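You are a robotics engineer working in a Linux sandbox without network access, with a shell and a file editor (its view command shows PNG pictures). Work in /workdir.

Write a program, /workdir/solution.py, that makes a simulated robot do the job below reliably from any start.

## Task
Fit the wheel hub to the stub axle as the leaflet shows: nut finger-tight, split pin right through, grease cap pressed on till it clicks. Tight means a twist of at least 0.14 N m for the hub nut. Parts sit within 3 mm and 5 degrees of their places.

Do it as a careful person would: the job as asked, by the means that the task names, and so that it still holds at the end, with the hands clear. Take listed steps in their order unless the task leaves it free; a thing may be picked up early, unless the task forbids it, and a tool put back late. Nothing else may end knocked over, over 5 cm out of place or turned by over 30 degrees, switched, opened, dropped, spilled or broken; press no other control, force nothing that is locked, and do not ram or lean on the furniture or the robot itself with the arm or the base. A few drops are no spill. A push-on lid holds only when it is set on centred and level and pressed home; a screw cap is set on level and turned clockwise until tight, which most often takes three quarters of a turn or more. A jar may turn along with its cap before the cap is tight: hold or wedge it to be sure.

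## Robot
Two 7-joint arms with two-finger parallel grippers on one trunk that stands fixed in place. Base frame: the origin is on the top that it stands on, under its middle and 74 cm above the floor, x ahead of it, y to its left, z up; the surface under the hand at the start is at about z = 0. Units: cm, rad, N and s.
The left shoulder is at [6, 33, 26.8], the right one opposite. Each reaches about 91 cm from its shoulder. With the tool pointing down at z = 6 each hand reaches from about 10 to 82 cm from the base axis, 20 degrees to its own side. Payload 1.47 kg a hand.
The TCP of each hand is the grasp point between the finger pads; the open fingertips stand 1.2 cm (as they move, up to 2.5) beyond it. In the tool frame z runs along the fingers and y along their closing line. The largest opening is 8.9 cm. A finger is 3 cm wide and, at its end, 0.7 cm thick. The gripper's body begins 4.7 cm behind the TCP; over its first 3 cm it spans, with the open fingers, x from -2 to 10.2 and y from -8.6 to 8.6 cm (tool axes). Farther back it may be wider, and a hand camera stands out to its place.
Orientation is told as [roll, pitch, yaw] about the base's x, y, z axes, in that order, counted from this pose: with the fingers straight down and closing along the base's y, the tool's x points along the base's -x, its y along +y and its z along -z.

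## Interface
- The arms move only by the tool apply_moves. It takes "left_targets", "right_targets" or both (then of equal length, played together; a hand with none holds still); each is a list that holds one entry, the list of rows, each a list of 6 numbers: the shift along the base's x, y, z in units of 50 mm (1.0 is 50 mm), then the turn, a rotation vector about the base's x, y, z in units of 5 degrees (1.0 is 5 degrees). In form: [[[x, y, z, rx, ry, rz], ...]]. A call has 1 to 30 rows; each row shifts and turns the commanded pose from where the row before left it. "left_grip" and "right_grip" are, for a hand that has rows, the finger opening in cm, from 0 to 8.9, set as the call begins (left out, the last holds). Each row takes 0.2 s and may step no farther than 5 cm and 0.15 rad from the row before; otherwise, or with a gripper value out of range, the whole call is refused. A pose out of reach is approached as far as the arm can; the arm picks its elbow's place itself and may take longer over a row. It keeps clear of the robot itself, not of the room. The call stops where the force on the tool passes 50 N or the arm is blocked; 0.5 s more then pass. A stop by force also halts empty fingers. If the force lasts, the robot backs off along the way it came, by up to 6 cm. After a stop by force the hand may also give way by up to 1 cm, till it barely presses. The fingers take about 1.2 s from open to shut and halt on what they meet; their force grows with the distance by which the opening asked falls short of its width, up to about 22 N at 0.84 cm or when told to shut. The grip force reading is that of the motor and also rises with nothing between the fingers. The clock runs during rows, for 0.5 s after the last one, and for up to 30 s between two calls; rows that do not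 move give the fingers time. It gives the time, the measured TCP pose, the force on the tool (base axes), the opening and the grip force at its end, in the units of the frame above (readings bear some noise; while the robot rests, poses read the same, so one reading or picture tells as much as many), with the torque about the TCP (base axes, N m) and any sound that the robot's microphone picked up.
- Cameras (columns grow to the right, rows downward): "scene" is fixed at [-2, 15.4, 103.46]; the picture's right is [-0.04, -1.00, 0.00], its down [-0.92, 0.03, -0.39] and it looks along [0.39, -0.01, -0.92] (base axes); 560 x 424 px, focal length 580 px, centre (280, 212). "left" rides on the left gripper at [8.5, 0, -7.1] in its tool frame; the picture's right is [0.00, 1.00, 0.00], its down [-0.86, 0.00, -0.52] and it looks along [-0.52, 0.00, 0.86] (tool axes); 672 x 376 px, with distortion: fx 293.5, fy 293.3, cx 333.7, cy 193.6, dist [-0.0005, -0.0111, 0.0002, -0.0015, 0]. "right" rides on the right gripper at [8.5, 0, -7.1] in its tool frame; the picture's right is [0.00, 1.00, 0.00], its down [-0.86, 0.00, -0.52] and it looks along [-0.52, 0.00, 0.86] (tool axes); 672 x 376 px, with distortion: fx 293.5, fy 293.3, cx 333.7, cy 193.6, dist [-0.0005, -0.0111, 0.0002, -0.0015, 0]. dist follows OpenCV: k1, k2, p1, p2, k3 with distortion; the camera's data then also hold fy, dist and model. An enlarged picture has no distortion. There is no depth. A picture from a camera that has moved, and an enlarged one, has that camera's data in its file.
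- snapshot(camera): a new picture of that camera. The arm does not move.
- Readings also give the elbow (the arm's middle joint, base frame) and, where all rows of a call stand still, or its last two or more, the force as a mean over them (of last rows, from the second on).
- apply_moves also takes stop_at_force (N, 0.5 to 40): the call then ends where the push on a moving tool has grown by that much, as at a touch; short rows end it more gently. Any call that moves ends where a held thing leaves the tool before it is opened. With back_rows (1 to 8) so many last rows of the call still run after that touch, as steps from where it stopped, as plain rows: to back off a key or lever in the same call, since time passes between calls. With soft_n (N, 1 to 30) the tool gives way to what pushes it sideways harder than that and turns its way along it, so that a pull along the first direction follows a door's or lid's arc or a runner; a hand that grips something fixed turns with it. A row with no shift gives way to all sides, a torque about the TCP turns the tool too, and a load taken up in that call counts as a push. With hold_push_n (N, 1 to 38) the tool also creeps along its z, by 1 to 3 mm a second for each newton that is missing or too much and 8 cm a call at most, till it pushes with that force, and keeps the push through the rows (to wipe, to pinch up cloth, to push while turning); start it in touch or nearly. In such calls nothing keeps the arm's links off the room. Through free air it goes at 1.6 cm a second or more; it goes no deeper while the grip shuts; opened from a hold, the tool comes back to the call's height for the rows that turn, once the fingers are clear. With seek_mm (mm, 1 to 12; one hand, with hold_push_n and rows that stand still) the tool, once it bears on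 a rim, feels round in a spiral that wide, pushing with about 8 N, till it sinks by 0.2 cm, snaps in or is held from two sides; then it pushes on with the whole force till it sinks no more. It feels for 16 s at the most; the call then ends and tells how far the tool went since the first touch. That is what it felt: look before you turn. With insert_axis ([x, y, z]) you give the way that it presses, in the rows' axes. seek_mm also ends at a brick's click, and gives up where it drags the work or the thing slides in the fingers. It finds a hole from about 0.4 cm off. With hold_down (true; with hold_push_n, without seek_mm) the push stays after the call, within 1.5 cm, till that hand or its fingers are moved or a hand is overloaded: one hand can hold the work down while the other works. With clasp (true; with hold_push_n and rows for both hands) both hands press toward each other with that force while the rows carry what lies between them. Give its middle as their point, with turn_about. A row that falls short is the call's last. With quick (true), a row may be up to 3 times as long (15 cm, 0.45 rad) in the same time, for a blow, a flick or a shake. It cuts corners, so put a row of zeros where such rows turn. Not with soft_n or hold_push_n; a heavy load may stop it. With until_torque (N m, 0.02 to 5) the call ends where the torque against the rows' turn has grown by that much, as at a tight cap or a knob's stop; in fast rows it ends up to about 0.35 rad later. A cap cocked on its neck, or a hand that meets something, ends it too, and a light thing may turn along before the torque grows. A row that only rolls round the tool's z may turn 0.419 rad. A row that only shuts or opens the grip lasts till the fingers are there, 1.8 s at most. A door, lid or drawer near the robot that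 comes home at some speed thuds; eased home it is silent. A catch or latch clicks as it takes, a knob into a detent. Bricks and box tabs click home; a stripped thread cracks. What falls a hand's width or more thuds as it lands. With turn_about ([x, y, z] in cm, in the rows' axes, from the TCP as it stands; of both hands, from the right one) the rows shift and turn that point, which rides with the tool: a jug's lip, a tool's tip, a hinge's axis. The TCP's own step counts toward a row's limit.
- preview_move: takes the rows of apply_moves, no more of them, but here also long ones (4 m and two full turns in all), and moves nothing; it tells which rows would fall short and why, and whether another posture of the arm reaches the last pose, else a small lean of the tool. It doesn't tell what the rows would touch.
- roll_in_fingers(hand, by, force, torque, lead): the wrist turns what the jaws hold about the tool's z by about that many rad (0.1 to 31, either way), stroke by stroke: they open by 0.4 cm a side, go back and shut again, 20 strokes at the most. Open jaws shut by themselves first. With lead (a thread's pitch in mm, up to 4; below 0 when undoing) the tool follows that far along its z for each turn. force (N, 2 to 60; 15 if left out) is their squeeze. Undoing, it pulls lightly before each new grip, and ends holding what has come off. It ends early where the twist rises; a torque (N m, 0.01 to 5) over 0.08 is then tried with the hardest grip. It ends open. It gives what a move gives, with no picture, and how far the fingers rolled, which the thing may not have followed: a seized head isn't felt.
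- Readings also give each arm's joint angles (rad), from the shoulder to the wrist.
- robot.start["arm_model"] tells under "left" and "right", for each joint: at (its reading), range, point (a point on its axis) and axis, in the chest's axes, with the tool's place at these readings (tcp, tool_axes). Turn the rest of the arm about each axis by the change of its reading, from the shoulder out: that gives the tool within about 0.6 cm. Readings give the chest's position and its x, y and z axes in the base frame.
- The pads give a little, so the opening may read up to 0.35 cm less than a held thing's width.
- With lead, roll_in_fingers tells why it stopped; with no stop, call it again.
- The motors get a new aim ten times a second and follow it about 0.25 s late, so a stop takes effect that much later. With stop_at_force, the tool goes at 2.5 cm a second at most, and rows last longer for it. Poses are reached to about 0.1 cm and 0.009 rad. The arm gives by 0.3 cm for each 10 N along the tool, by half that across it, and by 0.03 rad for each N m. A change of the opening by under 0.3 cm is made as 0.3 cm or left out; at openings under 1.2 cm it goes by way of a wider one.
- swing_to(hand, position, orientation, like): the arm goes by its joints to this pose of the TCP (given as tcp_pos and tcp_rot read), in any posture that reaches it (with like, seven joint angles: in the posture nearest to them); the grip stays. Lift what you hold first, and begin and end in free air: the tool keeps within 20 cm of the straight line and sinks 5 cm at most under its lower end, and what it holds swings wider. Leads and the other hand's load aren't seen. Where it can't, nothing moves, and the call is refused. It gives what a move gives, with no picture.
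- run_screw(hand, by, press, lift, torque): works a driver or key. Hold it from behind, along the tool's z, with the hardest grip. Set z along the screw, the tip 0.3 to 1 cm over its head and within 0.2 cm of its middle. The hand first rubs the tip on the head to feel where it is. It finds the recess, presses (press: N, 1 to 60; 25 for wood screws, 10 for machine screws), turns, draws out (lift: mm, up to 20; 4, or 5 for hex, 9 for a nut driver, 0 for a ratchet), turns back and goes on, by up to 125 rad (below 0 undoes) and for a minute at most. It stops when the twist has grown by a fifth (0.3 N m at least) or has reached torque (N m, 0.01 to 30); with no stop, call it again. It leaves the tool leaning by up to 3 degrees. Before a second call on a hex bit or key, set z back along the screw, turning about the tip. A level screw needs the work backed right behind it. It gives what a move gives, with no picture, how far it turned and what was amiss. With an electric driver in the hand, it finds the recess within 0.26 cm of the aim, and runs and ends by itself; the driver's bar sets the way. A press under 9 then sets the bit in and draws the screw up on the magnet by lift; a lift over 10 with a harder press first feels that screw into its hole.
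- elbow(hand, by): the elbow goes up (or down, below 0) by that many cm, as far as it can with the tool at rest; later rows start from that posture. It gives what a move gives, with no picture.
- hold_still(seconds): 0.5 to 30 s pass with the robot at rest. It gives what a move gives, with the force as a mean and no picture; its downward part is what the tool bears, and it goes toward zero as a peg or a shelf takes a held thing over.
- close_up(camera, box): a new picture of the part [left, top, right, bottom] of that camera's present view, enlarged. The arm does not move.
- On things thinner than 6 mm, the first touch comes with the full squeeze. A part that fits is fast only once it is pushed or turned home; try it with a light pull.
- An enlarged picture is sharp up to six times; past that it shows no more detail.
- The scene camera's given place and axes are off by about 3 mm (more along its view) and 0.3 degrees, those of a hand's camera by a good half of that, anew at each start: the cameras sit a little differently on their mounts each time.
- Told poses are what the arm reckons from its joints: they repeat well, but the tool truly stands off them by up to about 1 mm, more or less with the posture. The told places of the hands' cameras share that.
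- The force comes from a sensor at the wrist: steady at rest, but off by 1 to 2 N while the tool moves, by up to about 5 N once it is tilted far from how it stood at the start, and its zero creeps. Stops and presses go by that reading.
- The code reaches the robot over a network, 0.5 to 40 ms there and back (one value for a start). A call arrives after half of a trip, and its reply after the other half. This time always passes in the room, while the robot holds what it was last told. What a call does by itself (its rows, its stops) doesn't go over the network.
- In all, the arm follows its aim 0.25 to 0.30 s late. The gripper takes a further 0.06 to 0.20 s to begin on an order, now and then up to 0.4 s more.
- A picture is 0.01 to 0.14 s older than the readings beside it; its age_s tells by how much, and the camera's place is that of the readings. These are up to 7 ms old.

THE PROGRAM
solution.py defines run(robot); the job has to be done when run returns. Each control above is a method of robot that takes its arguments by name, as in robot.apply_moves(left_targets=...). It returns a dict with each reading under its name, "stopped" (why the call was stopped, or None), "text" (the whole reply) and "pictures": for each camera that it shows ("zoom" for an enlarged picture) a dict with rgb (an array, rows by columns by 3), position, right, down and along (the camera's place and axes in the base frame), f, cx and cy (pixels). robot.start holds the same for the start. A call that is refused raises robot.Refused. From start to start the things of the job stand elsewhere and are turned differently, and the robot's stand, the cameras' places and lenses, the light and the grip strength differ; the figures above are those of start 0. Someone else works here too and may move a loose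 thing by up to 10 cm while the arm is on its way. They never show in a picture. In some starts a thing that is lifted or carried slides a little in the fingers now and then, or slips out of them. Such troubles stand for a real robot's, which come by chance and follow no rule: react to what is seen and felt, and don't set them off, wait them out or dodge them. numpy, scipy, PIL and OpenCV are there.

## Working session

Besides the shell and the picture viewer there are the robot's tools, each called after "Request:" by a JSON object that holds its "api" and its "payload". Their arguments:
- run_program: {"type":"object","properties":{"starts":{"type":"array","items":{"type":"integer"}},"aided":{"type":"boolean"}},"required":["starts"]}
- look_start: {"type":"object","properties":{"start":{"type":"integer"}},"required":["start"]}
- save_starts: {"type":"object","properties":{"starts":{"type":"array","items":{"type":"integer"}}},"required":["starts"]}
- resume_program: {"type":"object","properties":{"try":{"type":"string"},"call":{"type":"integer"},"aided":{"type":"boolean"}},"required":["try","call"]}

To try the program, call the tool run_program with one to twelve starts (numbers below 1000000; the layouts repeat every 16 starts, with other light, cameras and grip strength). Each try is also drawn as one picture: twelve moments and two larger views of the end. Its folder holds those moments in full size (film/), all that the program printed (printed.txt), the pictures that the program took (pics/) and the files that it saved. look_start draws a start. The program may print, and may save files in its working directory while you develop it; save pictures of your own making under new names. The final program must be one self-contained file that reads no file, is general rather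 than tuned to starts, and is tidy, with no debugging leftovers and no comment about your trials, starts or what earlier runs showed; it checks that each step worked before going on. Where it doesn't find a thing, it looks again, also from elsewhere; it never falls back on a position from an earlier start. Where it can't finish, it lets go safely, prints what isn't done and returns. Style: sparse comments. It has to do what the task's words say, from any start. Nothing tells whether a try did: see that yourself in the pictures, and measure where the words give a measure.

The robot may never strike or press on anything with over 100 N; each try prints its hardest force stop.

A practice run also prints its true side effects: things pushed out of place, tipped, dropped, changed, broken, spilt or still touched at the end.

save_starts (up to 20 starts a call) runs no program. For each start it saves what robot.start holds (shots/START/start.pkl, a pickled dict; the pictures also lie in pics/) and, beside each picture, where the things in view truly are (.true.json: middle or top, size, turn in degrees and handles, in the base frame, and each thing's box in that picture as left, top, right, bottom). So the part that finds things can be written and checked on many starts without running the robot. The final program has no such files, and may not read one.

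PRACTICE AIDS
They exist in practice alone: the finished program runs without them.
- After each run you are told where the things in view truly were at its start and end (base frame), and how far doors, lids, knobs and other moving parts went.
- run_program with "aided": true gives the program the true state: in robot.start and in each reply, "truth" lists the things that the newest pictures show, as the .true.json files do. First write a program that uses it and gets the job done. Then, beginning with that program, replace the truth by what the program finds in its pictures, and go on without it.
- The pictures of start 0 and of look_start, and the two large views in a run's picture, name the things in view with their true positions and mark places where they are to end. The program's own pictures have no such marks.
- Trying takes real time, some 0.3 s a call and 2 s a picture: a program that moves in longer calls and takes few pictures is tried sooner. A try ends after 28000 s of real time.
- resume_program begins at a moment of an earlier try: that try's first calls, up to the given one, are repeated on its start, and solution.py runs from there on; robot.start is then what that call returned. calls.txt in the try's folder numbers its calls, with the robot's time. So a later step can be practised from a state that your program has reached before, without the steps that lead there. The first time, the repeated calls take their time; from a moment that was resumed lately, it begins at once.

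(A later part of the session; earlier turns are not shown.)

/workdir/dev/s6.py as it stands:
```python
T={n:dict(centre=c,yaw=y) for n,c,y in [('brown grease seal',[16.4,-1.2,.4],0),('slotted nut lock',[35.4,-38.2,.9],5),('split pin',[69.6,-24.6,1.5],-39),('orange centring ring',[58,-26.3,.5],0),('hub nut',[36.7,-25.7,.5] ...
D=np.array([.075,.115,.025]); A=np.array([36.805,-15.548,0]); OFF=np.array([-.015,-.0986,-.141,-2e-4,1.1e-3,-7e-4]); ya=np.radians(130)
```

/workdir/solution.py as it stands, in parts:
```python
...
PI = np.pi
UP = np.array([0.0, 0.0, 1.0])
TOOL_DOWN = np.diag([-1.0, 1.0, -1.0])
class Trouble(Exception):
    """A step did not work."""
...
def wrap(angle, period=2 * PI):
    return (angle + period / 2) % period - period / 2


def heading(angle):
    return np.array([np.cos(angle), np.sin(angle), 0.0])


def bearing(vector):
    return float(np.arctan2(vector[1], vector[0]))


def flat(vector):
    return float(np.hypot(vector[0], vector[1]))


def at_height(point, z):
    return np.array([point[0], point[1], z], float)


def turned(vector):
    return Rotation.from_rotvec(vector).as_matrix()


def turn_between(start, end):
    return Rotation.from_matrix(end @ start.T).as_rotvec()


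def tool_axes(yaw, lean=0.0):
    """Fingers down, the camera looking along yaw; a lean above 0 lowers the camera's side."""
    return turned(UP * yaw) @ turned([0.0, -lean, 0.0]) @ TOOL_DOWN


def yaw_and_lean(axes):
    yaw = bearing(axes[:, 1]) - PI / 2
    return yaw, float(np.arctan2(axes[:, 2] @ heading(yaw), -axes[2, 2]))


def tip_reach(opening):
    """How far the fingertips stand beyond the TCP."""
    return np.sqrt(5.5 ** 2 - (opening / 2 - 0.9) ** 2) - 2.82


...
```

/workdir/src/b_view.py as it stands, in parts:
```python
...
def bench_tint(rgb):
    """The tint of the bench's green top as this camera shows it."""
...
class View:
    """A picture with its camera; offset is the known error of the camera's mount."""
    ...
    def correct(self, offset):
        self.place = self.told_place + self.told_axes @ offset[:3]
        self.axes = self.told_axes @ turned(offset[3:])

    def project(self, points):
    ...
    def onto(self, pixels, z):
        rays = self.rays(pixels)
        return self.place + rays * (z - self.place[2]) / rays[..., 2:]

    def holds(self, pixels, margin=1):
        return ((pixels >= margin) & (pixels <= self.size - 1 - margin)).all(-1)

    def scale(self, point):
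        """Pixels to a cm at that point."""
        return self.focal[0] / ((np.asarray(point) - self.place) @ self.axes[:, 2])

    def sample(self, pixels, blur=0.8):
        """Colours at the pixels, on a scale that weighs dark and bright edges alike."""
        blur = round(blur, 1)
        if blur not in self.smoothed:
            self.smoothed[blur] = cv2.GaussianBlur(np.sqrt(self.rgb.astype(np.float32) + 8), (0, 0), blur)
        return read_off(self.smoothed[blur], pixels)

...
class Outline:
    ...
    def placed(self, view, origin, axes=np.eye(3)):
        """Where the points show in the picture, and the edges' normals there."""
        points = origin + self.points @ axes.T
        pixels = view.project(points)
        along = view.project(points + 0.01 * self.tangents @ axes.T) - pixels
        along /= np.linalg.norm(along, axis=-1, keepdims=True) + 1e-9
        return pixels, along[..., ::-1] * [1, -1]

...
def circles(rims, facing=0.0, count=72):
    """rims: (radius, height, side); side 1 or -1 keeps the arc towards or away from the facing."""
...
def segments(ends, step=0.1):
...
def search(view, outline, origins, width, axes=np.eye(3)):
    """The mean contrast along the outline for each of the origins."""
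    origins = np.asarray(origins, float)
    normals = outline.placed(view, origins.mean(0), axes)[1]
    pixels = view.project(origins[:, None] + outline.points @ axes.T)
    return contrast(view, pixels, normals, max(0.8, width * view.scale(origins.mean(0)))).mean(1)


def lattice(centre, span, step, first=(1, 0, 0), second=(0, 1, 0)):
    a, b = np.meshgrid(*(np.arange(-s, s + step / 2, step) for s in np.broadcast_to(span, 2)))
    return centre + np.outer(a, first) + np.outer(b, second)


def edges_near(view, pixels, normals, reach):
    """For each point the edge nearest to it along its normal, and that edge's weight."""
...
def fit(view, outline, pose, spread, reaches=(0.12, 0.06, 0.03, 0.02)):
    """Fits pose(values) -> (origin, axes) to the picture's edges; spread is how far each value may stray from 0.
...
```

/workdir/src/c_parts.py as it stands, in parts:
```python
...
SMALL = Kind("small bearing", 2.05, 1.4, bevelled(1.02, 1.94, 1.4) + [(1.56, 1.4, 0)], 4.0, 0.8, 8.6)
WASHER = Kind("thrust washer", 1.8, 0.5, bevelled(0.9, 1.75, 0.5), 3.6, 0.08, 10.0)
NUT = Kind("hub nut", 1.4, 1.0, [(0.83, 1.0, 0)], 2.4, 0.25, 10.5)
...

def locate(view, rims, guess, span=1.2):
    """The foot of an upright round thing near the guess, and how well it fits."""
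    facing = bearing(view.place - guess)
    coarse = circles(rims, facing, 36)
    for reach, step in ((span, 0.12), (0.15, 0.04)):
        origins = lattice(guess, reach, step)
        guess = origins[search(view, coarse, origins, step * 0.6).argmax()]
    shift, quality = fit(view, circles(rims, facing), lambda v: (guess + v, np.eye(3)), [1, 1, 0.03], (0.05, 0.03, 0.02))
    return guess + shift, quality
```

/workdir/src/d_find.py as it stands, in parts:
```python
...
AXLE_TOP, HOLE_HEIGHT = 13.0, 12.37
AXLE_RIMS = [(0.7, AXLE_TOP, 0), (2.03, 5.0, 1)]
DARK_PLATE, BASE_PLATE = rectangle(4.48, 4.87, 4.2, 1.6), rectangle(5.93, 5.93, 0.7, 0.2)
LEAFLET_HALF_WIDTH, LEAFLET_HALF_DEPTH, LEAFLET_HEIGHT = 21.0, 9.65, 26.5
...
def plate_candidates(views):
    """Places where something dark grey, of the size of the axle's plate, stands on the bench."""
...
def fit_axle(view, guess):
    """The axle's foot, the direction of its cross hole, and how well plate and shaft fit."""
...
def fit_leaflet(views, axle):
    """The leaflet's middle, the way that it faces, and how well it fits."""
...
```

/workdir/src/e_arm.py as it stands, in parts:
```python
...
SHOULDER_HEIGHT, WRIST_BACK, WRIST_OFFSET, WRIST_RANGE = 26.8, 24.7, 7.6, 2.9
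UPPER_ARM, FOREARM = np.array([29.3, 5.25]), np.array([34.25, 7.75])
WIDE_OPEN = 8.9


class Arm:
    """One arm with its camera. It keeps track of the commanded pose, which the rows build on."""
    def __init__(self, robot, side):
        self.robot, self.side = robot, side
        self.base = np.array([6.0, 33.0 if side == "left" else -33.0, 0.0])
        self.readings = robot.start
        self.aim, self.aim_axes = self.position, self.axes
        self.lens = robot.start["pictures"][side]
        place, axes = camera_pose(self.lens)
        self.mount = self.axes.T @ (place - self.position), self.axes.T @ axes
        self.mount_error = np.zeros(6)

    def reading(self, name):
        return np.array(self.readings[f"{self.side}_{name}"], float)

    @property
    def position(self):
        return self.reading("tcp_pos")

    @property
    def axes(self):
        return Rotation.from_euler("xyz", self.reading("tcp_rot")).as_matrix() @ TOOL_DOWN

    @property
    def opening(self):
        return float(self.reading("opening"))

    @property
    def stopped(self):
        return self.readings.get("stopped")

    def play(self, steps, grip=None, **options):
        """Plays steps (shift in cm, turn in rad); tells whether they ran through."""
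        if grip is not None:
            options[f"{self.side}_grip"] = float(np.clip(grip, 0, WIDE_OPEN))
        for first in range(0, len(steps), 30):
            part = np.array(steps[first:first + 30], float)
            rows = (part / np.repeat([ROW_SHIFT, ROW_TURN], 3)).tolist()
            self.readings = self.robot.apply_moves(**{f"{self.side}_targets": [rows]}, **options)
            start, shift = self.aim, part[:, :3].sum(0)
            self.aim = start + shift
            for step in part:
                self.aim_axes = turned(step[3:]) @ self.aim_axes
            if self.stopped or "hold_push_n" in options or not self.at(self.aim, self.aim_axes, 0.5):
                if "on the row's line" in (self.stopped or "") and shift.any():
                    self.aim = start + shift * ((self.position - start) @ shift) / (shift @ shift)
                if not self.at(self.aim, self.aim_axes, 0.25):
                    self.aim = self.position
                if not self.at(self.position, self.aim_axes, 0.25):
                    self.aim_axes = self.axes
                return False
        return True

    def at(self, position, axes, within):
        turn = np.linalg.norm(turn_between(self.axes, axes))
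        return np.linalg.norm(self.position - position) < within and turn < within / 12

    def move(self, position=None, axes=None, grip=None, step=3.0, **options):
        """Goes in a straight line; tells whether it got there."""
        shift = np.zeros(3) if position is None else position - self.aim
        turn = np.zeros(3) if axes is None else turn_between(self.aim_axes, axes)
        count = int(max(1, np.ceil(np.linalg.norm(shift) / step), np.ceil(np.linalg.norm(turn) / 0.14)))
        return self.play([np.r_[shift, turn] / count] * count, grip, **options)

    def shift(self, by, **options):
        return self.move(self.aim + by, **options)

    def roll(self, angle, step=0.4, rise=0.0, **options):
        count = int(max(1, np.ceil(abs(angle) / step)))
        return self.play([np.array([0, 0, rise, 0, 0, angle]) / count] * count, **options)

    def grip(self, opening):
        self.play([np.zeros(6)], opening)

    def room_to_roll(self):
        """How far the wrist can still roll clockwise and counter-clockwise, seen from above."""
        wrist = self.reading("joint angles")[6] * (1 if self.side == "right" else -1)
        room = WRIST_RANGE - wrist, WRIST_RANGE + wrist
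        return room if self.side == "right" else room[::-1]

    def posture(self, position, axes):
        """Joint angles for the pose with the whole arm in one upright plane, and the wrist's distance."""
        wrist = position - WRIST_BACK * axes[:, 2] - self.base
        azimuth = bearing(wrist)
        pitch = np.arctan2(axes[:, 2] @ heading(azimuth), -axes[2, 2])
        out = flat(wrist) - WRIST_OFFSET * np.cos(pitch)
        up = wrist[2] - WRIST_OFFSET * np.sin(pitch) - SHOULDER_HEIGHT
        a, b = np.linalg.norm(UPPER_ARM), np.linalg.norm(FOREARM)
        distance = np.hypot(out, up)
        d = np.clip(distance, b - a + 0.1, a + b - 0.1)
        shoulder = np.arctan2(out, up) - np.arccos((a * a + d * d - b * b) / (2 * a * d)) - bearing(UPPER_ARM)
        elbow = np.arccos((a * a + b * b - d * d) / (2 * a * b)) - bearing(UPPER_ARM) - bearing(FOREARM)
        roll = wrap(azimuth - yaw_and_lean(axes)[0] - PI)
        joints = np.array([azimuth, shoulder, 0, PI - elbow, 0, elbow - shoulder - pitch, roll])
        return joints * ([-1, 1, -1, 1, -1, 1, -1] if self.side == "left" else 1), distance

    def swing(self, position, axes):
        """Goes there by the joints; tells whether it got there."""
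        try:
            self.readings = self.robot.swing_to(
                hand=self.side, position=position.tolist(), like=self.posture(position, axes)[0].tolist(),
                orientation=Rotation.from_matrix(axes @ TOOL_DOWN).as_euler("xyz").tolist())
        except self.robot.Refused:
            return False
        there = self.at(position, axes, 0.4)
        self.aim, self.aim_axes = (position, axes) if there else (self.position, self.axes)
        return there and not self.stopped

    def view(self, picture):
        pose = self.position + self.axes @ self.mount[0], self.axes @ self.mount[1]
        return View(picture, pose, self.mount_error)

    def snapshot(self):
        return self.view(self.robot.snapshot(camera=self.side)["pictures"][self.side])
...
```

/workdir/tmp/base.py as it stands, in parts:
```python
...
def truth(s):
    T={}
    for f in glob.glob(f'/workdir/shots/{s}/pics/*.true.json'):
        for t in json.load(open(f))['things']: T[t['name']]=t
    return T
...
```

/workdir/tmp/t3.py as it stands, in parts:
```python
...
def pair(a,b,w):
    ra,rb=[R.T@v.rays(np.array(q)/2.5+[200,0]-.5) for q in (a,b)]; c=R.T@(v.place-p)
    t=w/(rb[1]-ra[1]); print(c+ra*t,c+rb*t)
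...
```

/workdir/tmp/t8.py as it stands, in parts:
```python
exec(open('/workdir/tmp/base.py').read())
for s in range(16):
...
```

```bash
cd /workdir && cat > src/e_room.py <<'E'


# ---------------------------------------------------------------- what is in the way

@dataclass
class Solid:
    """A convex body: all that lies behind its planes."""
    normals: np.ndarray
    offsets: np.ndarray

    def distance(self, points):
        return (points @ self.normals.T - self.offsets).max(-1)


def upright(centre, reaches, top, bottom=-1.0, yaw=0.0):
    """An upright prism whose sides, evenly turned, lie that far from the centre."""
    sides = np.array([heading(yaw + 2 * PI * k / len(reaches)) for k in range(len(reaches))])
    return Solid(np.vstack([sides, UP, -UP]), np.r_[sides @ centre + reaches, top, -bottom])


def column(centre, radius, top, bottom=-1.0):
    return upright(centre, [radius] * 12, top, bottom)


def leaflet_solid(middle, facing):
    ahead, across = heading(facing), heading(facing + PI / 2)
    slope = np.arctan2(LEAFLET_HALF_DEPTH, LEAFLET_HEIGHT)
    faces = [side * ahead * np.cos(slope) + UP * np.sin(slope) for side in (1, -1)]
    normals = np.array(faces + [across, -across, UP])
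    reaches = [LEAFLET_HALF_DEPTH * np.cos(slope)] * 2 + [LEAFLET_HALF_WIDTH] * 2 + [LEAFLET_HEIGHT]
    return Solid(normals, normals @ middle + reaches + 2.0)


CAMERA_MAST = [column(np.zeros(3), 4.5, 6), upright(np.zeros(3), [5.5, 4.5, 11, 4.5], 13), column(np.zeros(3), 2.5, 110)]


def block(xs, ys, zs):
    return np.stack(np.meshgrid(xs, ys, zs), -1).reshape(-1, 3)


HAND_BODY = np.vstack([block(np.linspace(-2, 10.2, 10), np.linspace(-8.6, 8.6, 13), [-4.6, -7.6]),
                       block(np.linspace(-4.5, 11, 8), np.linspace(-9, 9, 9), [-9.5, -13]),
                       block([-5, 0, 5], [-5, 0, 5], [-17, -21])])
FINGER_THICKNESS = [(0.0, 0.7), (0.8, 0.7), (1.6, 1.4), (2.8, 2.1), (4.0, 2.8), (5.2, 3.4), (6.0, 4.2)]


def hand_points(openings):
    """Points on the hand, in its own frame, with the fingers at each of the openings."""
    points = [HAND_BODY]
    for opening in openings:
        for above, thickness in FINGER_THICKNESS:
            across = opening / 2 + np.linspace(0, thickness, 3)
            points.append(block(np.linspace(-1.5, 1.5, 5), np.r_[across, -across], [tip_reach(opening) - above]))
    return np.vstack(points)


def clearance(points, solids):
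    return min((solid.distance(points).min() for solid in solids), default=np.inf)
E
python3 - <<'E'
s=open('/workdir/src/e_arm.py').read()
a=s.index('    def room_to_roll(self):')
s=s[:a]+'''    @property
    def wrist_roll(self):
        """The last joint's angle; it grows as the tool rolls clockwise, seen from above."""
        return self.reading("joint angles")[6] * self.mirror[6]

    def polar(self, position, axes):
        """A pose as the wrist's azimuth, distance and height about the arm's base, its roll and the tool's lean."""
        wrist = position - WRIST_BACK * axes[:, 2] - self.base
        yaw, lean = yaw_and_lean(axes)
        return np.array([bearing(wrist), flat(wrist), wrist[2], wrap(bearing(wrist) - yaw - PI), lean])

    def from_polar(self, azimuth, distance, height, roll, lean):
        axes = tool_axes(azimuth - roll - PI, lean)
        return self.base + distance * heading(azimuth) + height * UP + WRIST_BACK * axes[:, 2], axes

    def posture(self, position, axes):
        """Joint angles for the pose with the arm in one upright plane, points along the arm, and its stretch."""
        azimuth, distance, height, roll, _ = self.polar(position, axes)
        pitch = np.arctan2(axes[:, 2] @ heading(azimuth), -axes[2, 2])
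        out = distance - WRIST_OFFSET * np.cos(pitch)
        up = height - WRIST_OFFSET * np.sin(pitch) - SHOULDER_HEIGHT
        a, b, stretch = np.linalg.norm(UPPER_ARM), np.linalg.norm(FOREARM), np.hypot(out, up)
        d = np.clip(stretch, b - a + 0.1, a + b - 0.1)
        rake = np.arctan2(out, up) - np.arccos((a * a + d * d - b * b) / (2 * a * d))
        shoulder = rake - bearing(UPPER_ARM)
        elbow = np.arccos((a * a + b * b - d * d) / (2 * a * b)) - bearing(UPPER_ARM) - bearing(FOREARM)
        joints = np.array([azimuth, shoulder, 0, PI - elbow, 0, elbow - shoulder - pitch, roll])
        corners = np.array([(0, 0), (a * np.sin(rake), a * np.cos(rake)), (out, up), (distance, height - SHOULDER_HEIGHT)])
        links = np.linspace(corners[:-1], corners[1:], 8).reshape(-1, 2)
        links = self.base + np.outer(links[:, 0], heading(azimuth)) + np.outer(links[:, 1] + SHOULDER_HEIGHT, UP)
        return joints * self.mirror, links, stretch * (1 if out > 0 else -1)

    def can_take(self, position, axes):
        joints, _, stretch = self.posture(position, axes)
        return STRETCH[0] < stretch < STRETCH[1] and abs(joints[6]) <= WRIST_RANGE

    def clearance(self, position, axes, points, solids):
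        """The least gap between the solids and the arm, or the points that ride with its tool."""
        own_base = column(self.base, 6.8, SHOULDER_HEIGHT + 6)
        return min(clearance(position + points @ axes.T, solids + [own_base]),
                   clearance(self.posture(position, axes)[1], solids) - LINK_RADIUS)

    def solids(self):
        """This arm as something that the other has to keep clear of."""
        return [column(self.base, 8.0, 60), column(self.position, 11.0, 110, self.position[2] - 3)]

    def arc(self, position, axes, height):
        """Poses round the arm's base, at that height, from over the present pose to over the given one."""
        start = self.polar(at_height(self.aim, height), self.aim_axes)
        end = self.polar(at_height(position, height), axes)
        change = np.abs(end - start)
        turn = abs((end - start) @ [1, 0, 0, -1, 0]) + change[4]
        length = np.hypot(change[0] * max(start[1], end[1]), change[1]) + WRIST_BACK * change[4]
        count = int(max(length / 3.5, turn / 0.13)) + 1
        return [self.from_polar(*values) for values in np.linspace(start, end, count + 1)]

    def follow(self, poses, **options):
        poses = [(self.aim, self.aim_axes)] + poses
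        return self.play([np.r_[b[0] - a[0], turn_between(a[1], b[1])] for a, b in zip(poses, poses[1:])], **options)

    def swing(self, position, axes):
        """Goes there by the joints, ending with the arm in one upright plane; tells whether it got there."""
        try:
            self.readings = self.robot.swing_to(
                hand=self.side, position=position.tolist(), like=self.posture(position, axes)[0].tolist(),
                orientation=Rotation.from_matrix(axes @ TOOL_DOWN).as_euler("xyz").tolist())
        except self.robot.Refused:
            return False
        there = self.at(position, axes, 0.4)
        self.aim, self.aim_axes = (position, axes) if there else (self.position, self.axes)
        return there and not self.stopped

    def straighten(self):
        if abs(self.reading("joint angles")[2]) > 0.2:
            self.swing(self.aim, self.aim_axes)

    def view(self, picture):
        pose = self.position + self.axes @ self.mount[0], self.axes @ self.mount[1]
        return View(picture, pose, self.mount_error, self.bench)

    def snapshot(self):
        return self.view(self.robot.snapshot(camera=self.side)["pictures"][self.side])

    def close_up(self, point, half):
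        """An enlarged picture that shows at least half cm round the point."""
        whole = self.view(self.lens)
        halves = whole.size / 2 * np.clip(half * whole.scale(point) / (whole.size[1] / 2), 1 / 6, 1)
        middle = np.clip(whole.project(point), halves, whole.size - halves)
        box = np.round(np.r_[middle - halves, middle + halves]).astype(int).tolist()
        return self.view(self.robot.close_up(camera=self.side, box=box)["pictures"]["zoom"])
'''
s=s.replace('''WIDE_OPEN = 8.9
''','''STRETCH, LINK_RADIUS = (10.5, 63.5), 5.5
WIDE_OPEN = 8.9
''')
s=s.replace('''        self.readings = robot.start
''','''        self.mirror = np.array([-1, 1, -1, 1, -1, 1, -1]) if side == "left" else np.ones(7)
        self.readings = robot.start
''')
s=s.replace('''        self.mount_error = np.zeros(6)
''','''        self.mount_error = np.zeros(6)
        self.bench = bench_tint(self.lens["rgb"])
        self.home = self.base + 25 * heading(bearing(self.position - self.base)) + 60 * UP, self.axes
        self.axle = None
''')
open('/workdir/src/f_arm.py','w').write(s)
import os; os.remove('/workdir/src/e_arm.py')
E
cat > src/g_bench.py <<'E'


# ---------------------------------------------------------------- getting about and finding things

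class Bench:
    """What is known of the bench, and the ways of the arms over it."""

    def __init__(self, robot):
        self.arms = [Arm(robot, side) for side in ("left", "right")]
        self.arm = self.arms[0]
        self.axle, self.hole, self.facing = None, 0.0, 0.0
        self.fixtures = list(CAMERA_MAST)
        self.leaflet = None
        self.loose, self.strangers, self.fitted = {}, [], []
        self.load = np.zeros((0, 3))

    def other(self, arm):
        return self.arms[arm is self.arms[0]]

    def obstacles(self, arm, without=None):
        things = [thing for kind, thing in self.loose.items() if kind is not without] + self.fitted
        return self.fixtures + self.strangers + self.other(arm).solids() + [s for t in things for s in t.solids()]

    def travel(self, position, axes, grip=None):
        """Rises as far as needed, goes round to the pose and comes down on it."""
        arm = self.arm
        solids = self.obstacles(arm)
        points = np.vstack([hand_points([arm.opening, grip or arm.opening]), self.load])
        lowest = max(arm.aim[2], position[2])
        ways = [arm.arc(position, axes, height) for height in np.arange(lowest, max(lowest + 1, 42), 3.0)]
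        gaps = [min(arm.clearance(*pose, points, solids) for pose in way[1:]) for way in ways]
        enough = min(1.5, max(gaps) - 0.2)
        way = next(way for way, gap in zip(ways, gaps) if gap >= enough)
        there = way[0][0][2] - arm.aim[2] < 0.1 or arm.move(way[0][0])
        there = there and arm.follow(way[1:], grip=grip)
        if there:
            arm.straighten()
        if not (there and (arm.at(position, axes, 0.15) or arm.move(position, axes))):
            raise Trouble(f"the {arm.side} arm was held up on its way")

    def park(self):
        self.travel(*self.arm.home)

    def use(self, arm):
        """Hands the work over to that arm."""
        if arm is not self.arm:
            self.park()
            self.arm = arm
        if arm.axle is None:
            self.calibrate()

    def find_fixtures(self):
        """Draws both arms back, then finds the axle, the leaflet and the wall."""
        for arm in self.arms:
            arm.move(arm.home[0])
        views = []
        for yaw, lean in ((0, 0), (0, -0.3), (0.6, -0.1), (-0.6, -0.1)):
            for arm in self.arms:
                if views[1:]:
                    arm.move(axes=tool_axes(yaw_and_lean(arm.home[1])[0] + yaw, lean))
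                views.append(arm.snapshot())
            if self.find_axle(views[-2:]) and self.find_leaflet(views):
                break
        else:
            raise Trouble("the stub axle and its leaflet were not found")
        for arm in self.arms:
            if not arm.at(*arm.home, 0.5):
                arm.move(*arm.home)
        self.arm = min(self.arms, key=lambda arm: flat(self.axle + 10 * heading(self.facing) - arm.base))

    def find_axle(self, views):
        for guess in plate_candidates(views):
            if self.axle is None:
                view, arm = max(zip(views, self.arms), key=lambda pair: pair[0].prospect(guess))
                foot, hole, quality = fit_axle(arm.close_up(guess + 5 * UP, 11), guess)
                if quality > 0.5:
                    self.axle, self.hole = foot, hole
        return self.axle is not None

    def find_leaflet(self, views):
        middle, facing, quality = fit_leaflet(views, self.axle)
        if quality < 0.12:
            return False
        self.leaflet = middle, facing
        self.hole = facing - PI / 2 + wrap(self.hole - facing + PI / 2, PI)
        self.facing = self.hole + PI / 2
        out = heading(self.facing)
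        wall = min(middle @ out - LEAFLET_HALF_DEPTH,
                   *(np.percentile(view.onto(np.argwhere(view.bare)[:, ::-1], 0) @ out, 0.5) for view in views[:2]))
        self.fixtures += [leaflet_solid(middle, facing), Solid(out[None], np.array([max(wall, middle @ out - 20) + 1])),
                          upright(self.axle, [6.2] * 4, 1.2, yaw=self.hole),
                          upright(self.axle, [4.8, 5.2] * 2, 4.3, yaw=self.hole),
                          column(self.axle, 1.4, 9.0), column(self.axle, 0.9, AXLE_TOP)]
        return True

    def outward_yaw(self, point):
        """The yaw that puts the camera on the far side of the point, with the wrist in the middle of its range."""
        return bearing(point - self.arm.base) + PI

    def calibrate(self):
        """Looks at the axle from several sides to learn where it is for this arm and how the camera sits."""
        arm, views = self.arm, []
        for roll, height in ((0.0, 23), (0.0, 17.5), (1.9, 17.5), (0.8, 22), (-0.8, 22), (-1.9, 17.5)):
            self.travel(self.axle + height * UP, tool_axes(self.outward_yaw(self.axle) - roll), WIDE_OPEN)
            views.append(arm.close_up(self.axle + 8 * UP, 5.5))
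        arm.mount_error, axle, turn = adjust(views, self.axle, self.hole)
        self.hole += turn
        arm.axle = axle
E
cat >> src/d_find.py <<'E'


def adjust(views, axle, hole):
    """From views of the axle: the error of the camera's mount, the axle's foot, and a correction to its turn."""
    plate = segments(DARK_PLATE, 0.5)
    feet = [place_rims(view, AXLE_RIMS, axle, 1.3) for view in views]
    values = np.r_[np.zeros(6), np.median(feet, 0)[:2], 0, 0]
    start, spread = values.copy(), np.array([0.2] * 3 + [0.004] * 3 + [2, 2, 0.15, 0.05])
    for reach in (0.06, 0.03):
        seen = []
        for view, foot in zip(views, feet):
            outline = circles(AXLE_RIMS, bearing(view.place - foot) - hole) + plate
            pixels, normals = outline.placed(view, foot, turned(UP * (hole + values[9])))
            found, weight = edges_near(view, pixels, normals, reach * view.scale(foot + 9 * UP))
            seen.append((view, outline.points, found, normals * weight[:, None] * 10 / view.scale(foot + 9 * UP)))

        def misses(v):
            out = [(v - start) / spread]
            for view, points, found, normals in seen:
                view.correct(v[:6])
                out.append(((view.project(v[6:9] + points @ turned(UP * (hole + v[9])).T) - found) * normals).sum(1))
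            return np.concatenate(out)

        values = least_squares(misses, values, loss="soft_l1", f_scale=0.5, x_scale=spread).x
        misses(values)
        feet = [values[6:9]] * len(views)
    return values[:6], values[6:9], values[9]
E
python3 - <<'E'
s=open('/workdir/src/c_parts.py').read()
a=s.index('def locate(')
s=s[:a]+'''def place_rims(view, rims, guess, span):
    """The foot of an upright round thing near the guess."""
    facing = bearing(view.place - guess)
    coarse = circles(rims, facing, 36)
    for reach, step in ((span, 0.12), (0.15, 0.04)):
        origins = lattice(guess, reach, step)
        guess = origins[search(view, coarse, origins, step * 0.6).argmax()]
    return guess + fit(view, circles(rims, facing), lambda v: (guess + v, np.eye(3)), [1, 1, 0.03], (0.05, 0.03))[0]
'''
open('/workdir/src/c_parts.py','w').write(s)
s=open('/workdir/src/b_view.py').read()
s=s.replace('''    def sample(self, pixels''','''    def prospect(self, point):
        """How well the point shows: large near the camera, 0 at the picture's border."""
        pixel = self.project(point)
        return self.scale(point) * np.clip(min(pixel.min(), (self.size - pixel).min()) / 40, 0, 1)

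    def sample(self, pixels''')
open('/workdir/src/b_view.py','w').write(s)
E
cat > dev/p1.py <<'E'
import pickle,json
def dump(v): return {k:x for k,x in v.__dict__.items() if k not in('tint','bare','smoothed')}
def run(robot):
    np.set_printoptions(precision=3,suppress=True,linewidth=160)
    b=Bench(robot); b.find_fixtures(); arm=b.arm
    print(arm.side,b.axle,np.degrees(b.hole),b.leaflet,'wall',b.axle@heading(b.facing)-b.fixtures[4].offsets)
    b.use(arm); print('cal',arm.mount_error*[1,1,1,100,100,100],arm.axle,np.degrees(b.hole),arm.readings['time_s'],arm.reading('joint angles'))
    A=arm.axle; R=tool_axes(b.outward_yaw(A)); b.travel(A+UP*18,R,0); arm.grip(0); arm.move(A+UP*16,R); arm.move(A+UP*15,step=.1,stop_at_force=2)
    print('touch',arm.position[2]-AXLE_TOP-tip_reach(0),arm.reading('ft_force')); arm.shift(UP*2,grip=8.9)
    T=[t for t in TRUTH if np.hypot(*(np.array(t[0])-b.leaflet[0][:2]))<2.5 and np.hypot(*(np.array(t[2])-A[:2]))<1.5][0][1]
    out=[]; done=set()
    for roll in (-2.36,-.79,.79,2.36):
        b.travel(A+UP*33,tool_axes(b.outward_yaw(A)-roll),8.9); v=arm.snapshot(); out.append(('whole',dump(v)))
        for n,c in T.items():
            c=np.array(c); px=v.project(c)
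            if n not in done and v.holds(px,15) and px[1]<255:
                done.add(n); out.append((n,dump(arm.close_up(c,8 if 'hub' in n and 'wheel' in n else 5.5))))
    print('unseen',set(T)-done,arm.readings['time_s'],arm.reading('joint angles'))
    pickle.dump(dict(views=out,bench=arm.bench,axle=A,hole=b.hole,leaflet=b.leaflet,side=arm.side),open('survey.pkl','wb'))
E
cat > tmp/t9.py <<'E'
exec(open('/workdir/tmp/base.py').read())
AX=[[34.1,12.9],[33.4,-19.2],[35,-27],[25.1,23.2],[37,-15.6],[34,19.6],[37,-15.6],[36.5,-15.4],[36.9,-15.7],[35.2,-27],[29.7,-15.5],[36.9,-15.5],[34.9,-27],[29.6,-8.8],[33.9,19.7],[33.3,-12]]
out=[]; ALL=[]
for s in range(16):
    T={}
    for k in range(s,76,16): T.update(truth(k))
    ALL.append(T)
    out.append((T['leaflet']['centre'][:2],{n:t['centre'] for n,t in T.items() if n not in('leaflet','split pin','thrust washer')},AX[s]))
    if 'ribbed parts rest' not in T: out[-1][1]['ribbed parts rest']=((np.array(T['split pin']['centre'])+T['thrust washer']['centre'])/2).round(1).tolist()
    print(s,len(T),end='; ')
pickle.dump(ALL,open('tmp/truth.pkl','wb'))
open('dev/truth.py','w').write('TRUTH='+repr(out)+'\n')
E
python3 tmp/t9.py; cat > mk.sh <<'E'
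#!/bin/bash
cd /workdir; cat src/*.py "$@" > solution.py; python3 -c "import ast;ast.parse(open('solution.py').read())"
E
./mk.sh dev/truth.py dev/p1.py; python3 -c "exec(open('/workdir/solution.py').read())"
```

```text
0 13; 1 12; 2 13; 3 13; 4 13; 5 13; 6 13; 7 13; 8 13; 9 12; 10 13; 11 13; 12 13; 13 13; 14 12; 15 13; 
```

Request:
{"api": "run_program", "payload": {"starts": [16,19], "aided": true}}

```text
start 16: the program ran to its end; ended at 67 s after 54 calls; force stops 0; side effects: none; picture: runs/023_start16/film.png
truly, at the start (base frame, cm): brown grease seal middle [30.3, 34.1, 0.4], turned -131.0 degrees; large taper bearing middle [57.2, 23.4, 0.8], turned 108.0 degrees; black bearing spacer middle [37.2, 23.3, 1.1], turned 34.0 degrees; wheel hub middle [47.9, 13.7, 2.7], turned 133.0 degrees; small taper bearing middle [46.4, 41.8, 0.7], turned -117.0 degrees; thrust washer middle [30.2, -6.7, 1.5], turned -117.0 degrees; slotted nut lock middle [18.1, 12.1, 0.9], turned 91.0 degrees; split pin middle [27.4, -12.2, 1.5], turned -117.0 degrees; orange centring ring middle [12.4, 19.0, 0.5], turned -136.0 degrees; hub nut middle [12.6, 6.0, 0.5], turned -91.0 degrees; grease cap middle [26.4, 5.5, 1.9], turned -73.0 degrees; leaflet middle [60.0, -0.7, 13.3], turned -140.0 degrees; ribbed parts rest middle [28.7, -9.6, 0.7], turned -117.0 degrees
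truly, at the end (base frame, cm): brown grease seal middle [30.3, 34.1, 0.4], turned -131.0 degrees; large taper bearing middle [57.2, 23.4, 0.8], turned 108.0 degrees; black bearing spacer middle [37.2, 23.3, 1.1], turned 34.0 degrees; wheel hub middle [47.9, 13.7, 2.7], turned 133.0 degrees; small taper bearing middle [46.4, 41.8, 0.7], turned -117.0 degrees; thrust washer middle [30.2, -6.7, 1.5], turned -117.0 degrees; slotted nut lock middle [18.1, 12.1, 0.9], turned 91.0 degrees; split pin middle [27.4, -12.2, 1.5], turned -117.0 degrees; orange centring ring middle [12.4, 19.0, 0.5], turned -136.0 degrees; hub nut middle [12.6, 6.0, 0.5], turned -91.0 degrees; grease cap middle [26.4, 5.5, 1.9], turned -73.0 degrees; leaflet middle [60.0, -0.7, 13.3], turned -140.0 degrees; ribbed parts rest middle [28.7, -9.6, 0.7], turned -117.0 degrees
left [34.275 13.176  0.   ] 44.97774263730674 (array([60.546, -0.349,  0.   ]), np.float64(2.2720000000000002)) wall [41.862]
cal [-0.052 -0.038 -0.068  0.435 -0.329 -0.106] [33.954 12.716 -0.02 ] 45.06726780437204 36.8 [ 0.401 -0.367  0.201  2.557  0.093  0.944  1.82 ]
touch -0.16586398650021517 [-0.1 -0.3 -0.3]
unseen set() 67.3 [ 0.639 -0.454 -0.007  2.185 -0.005  1.41  -2.358]

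start 19: the program ran to its end; ended at 67 s after 56 calls; force stops 0; side effects: none; picture: runs/023_start19/film.png
truly, at the start (base frame, cm): brown grease seal middle [14.5, 24.8, 0.4], turned -71.0 degrees; large taper bearing middle [37.4, 47.8, 0.8], turned 4.0 degrees; black bearing spacer middle [30.0, 44.7, 1.1], turned 105.0 degrees; wheel hub middle [29.5, 33.2, 2.7], turned -29.0 degrees; thrust washer middle [22.0, 3.4, 1.5], turned -118.0 degrees; slotted nut lock middle [11.5, -4.0, 0.9], turned -28.0 degrees; split pin middle [19.0, -2.0, 1.5], turned -118.0 degrees; orange centring ring middle [25.1, -12.9, 0.5], turned 69.0 degrees; hub nut middle [4.7, 17.2, 0.5], turned -38.0 degrees; grease cap middle [20.3, 13.5, 1.9], turned -40.0 degrees; leaflet middle [52.9, 17.7, 13.3], turned -100.0 degrees; ribbed parts rest middle [20.4, 0.5, 0.7], turned -118.0 degrees
truly, at the end (base frame, cm): brown grease seal middle [14.5, 24.8, 0.4], turned -71.0 degrees; large taper bearing middle [37.4, 47.8, 0.8], turned 4.0 degrees; black bearing spacer middle [30.0, 44.7, 1.1], turned 105.0 degrees; wheel hub middle [29.5, 33.2, 2.7], turned -29.0 degrees; small taper bearing middle [19.7, 61.1, 0.7], turned -19.0 degrees; thrust washer middle [22.0, 3.4, 1.5], turned -118.0 degrees; slotted nut lock middle [11.5, -4.0, 0.9], turned -28.0 degrees; split pin middle [19.0, -2.0, 1.5], turned -118.0 degrees; orange centring ring middle [25.1, -12.9, 0.5], turned 69.0 degrees; hub nut middle [4.7, 17.2, 0.5], turned -38.0 degrees; grease cap middle [20.3, 13.5, 1.9], turned -40.0 degrees; leaflet middle [52.9, 17.7, 13.3], turned -100.0 degrees; ribbed parts rest middle [20.4, 0.5, 0.7], turned -118.0 degrees
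left [25.102 23.125  0.   ] 90.12768197825368 (array([53.215, 17.988,  0.   ]), np.float64(2.9640000000000004)) wall [42.564]
cal [-0.169  0.039  0.446  0.401 -0.043  0.008] [25.007 23.     0.054] 90.21942299591736 35.4 [ 0.476 -0.948  0.     2.913  0.002  1.178  1.895]
touch -0.15586398650021538 [-0.3 -0.1  0.3]
unseen set() 67.2 [ 0.504 -0.915 -0.012  2.45  -0.009  1.609 -2.347]
```

```bash
cd /workdir && python3 - <<'E'
s=open('src/g_bench.py').read()
a=s.index('        arm.mount_error, axle, turn = adjust')
s=s[:a]+'''        axle = adjust(views, self.axle, self.hole)[1]
        axle[2] = self.touch(axle + AXLE_TOP * UP) - AXLE_TOP
        arm.mount_error, arm.axle, turn = adjust(views, axle, self.hole)
        self.hole += turn

    def touch(self, point):
        """The height at which the shut fingertips meet something at about that point."""
        arm = self.arm
        self.travel(point + (tip_reach(0) + 1.5) * UP, tool_axes(self.outward_yaw(point)))
        arm.grip(0)
        arm.shift(-0.9 * UP)
        if arm.shift(-1.3 * UP, step=0.1, stop_at_force=2.5):
            raise Trouble("nothing was felt under the fingertips")
        height = arm.position[2] - tip_reach(0)
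        return height
'''
open('src/g_bench.py','w').write(s)
s=open('src/d_find.py').read()
s=s.replace("np.median(feet, 0)[:2], 0, 0]","np.median(feet, 0)[:2], axle[2], 0]").replace("[2, 2, 0.15, 0.05]","[2, 2, 0.002, 0.05]")
open('src/d_find.py','w').write(s)
s=open('dev/p1.py').read()
a=s.index("    A=arm.axle; R="); b=s.index("    T=[t for")
s=s[:a]+'''    A=arm.axle; print('  touch',arm.reading('ft_force')[2],end=' ')
    for k in range(3):
        arm.play([np.r_[0,0,-.06,0,0,0]]+[np.zeros(6)]*3); print(round(arm.position[2]-AXLE_TOP-tip_reach(0),2),arm.reading('ft_force')[2],end='; ')
    arm.shift(UP*3)
'''+s[b:]
s=s.replace("print('unseen',set(T)-done,arm.readings['time_s'],arm.reading('joint angles'))","print('unseen',set(T)-done)").replace(",b.leaflet,'wall'",",'wall'").replace(",arm.readings['time_s'],arm.reading('joint angles'))",")")
open('dev/p1.py','w').write(s)
E
./mk.sh dev/truth.py dev/p1.py
```

```text
(no output)
```

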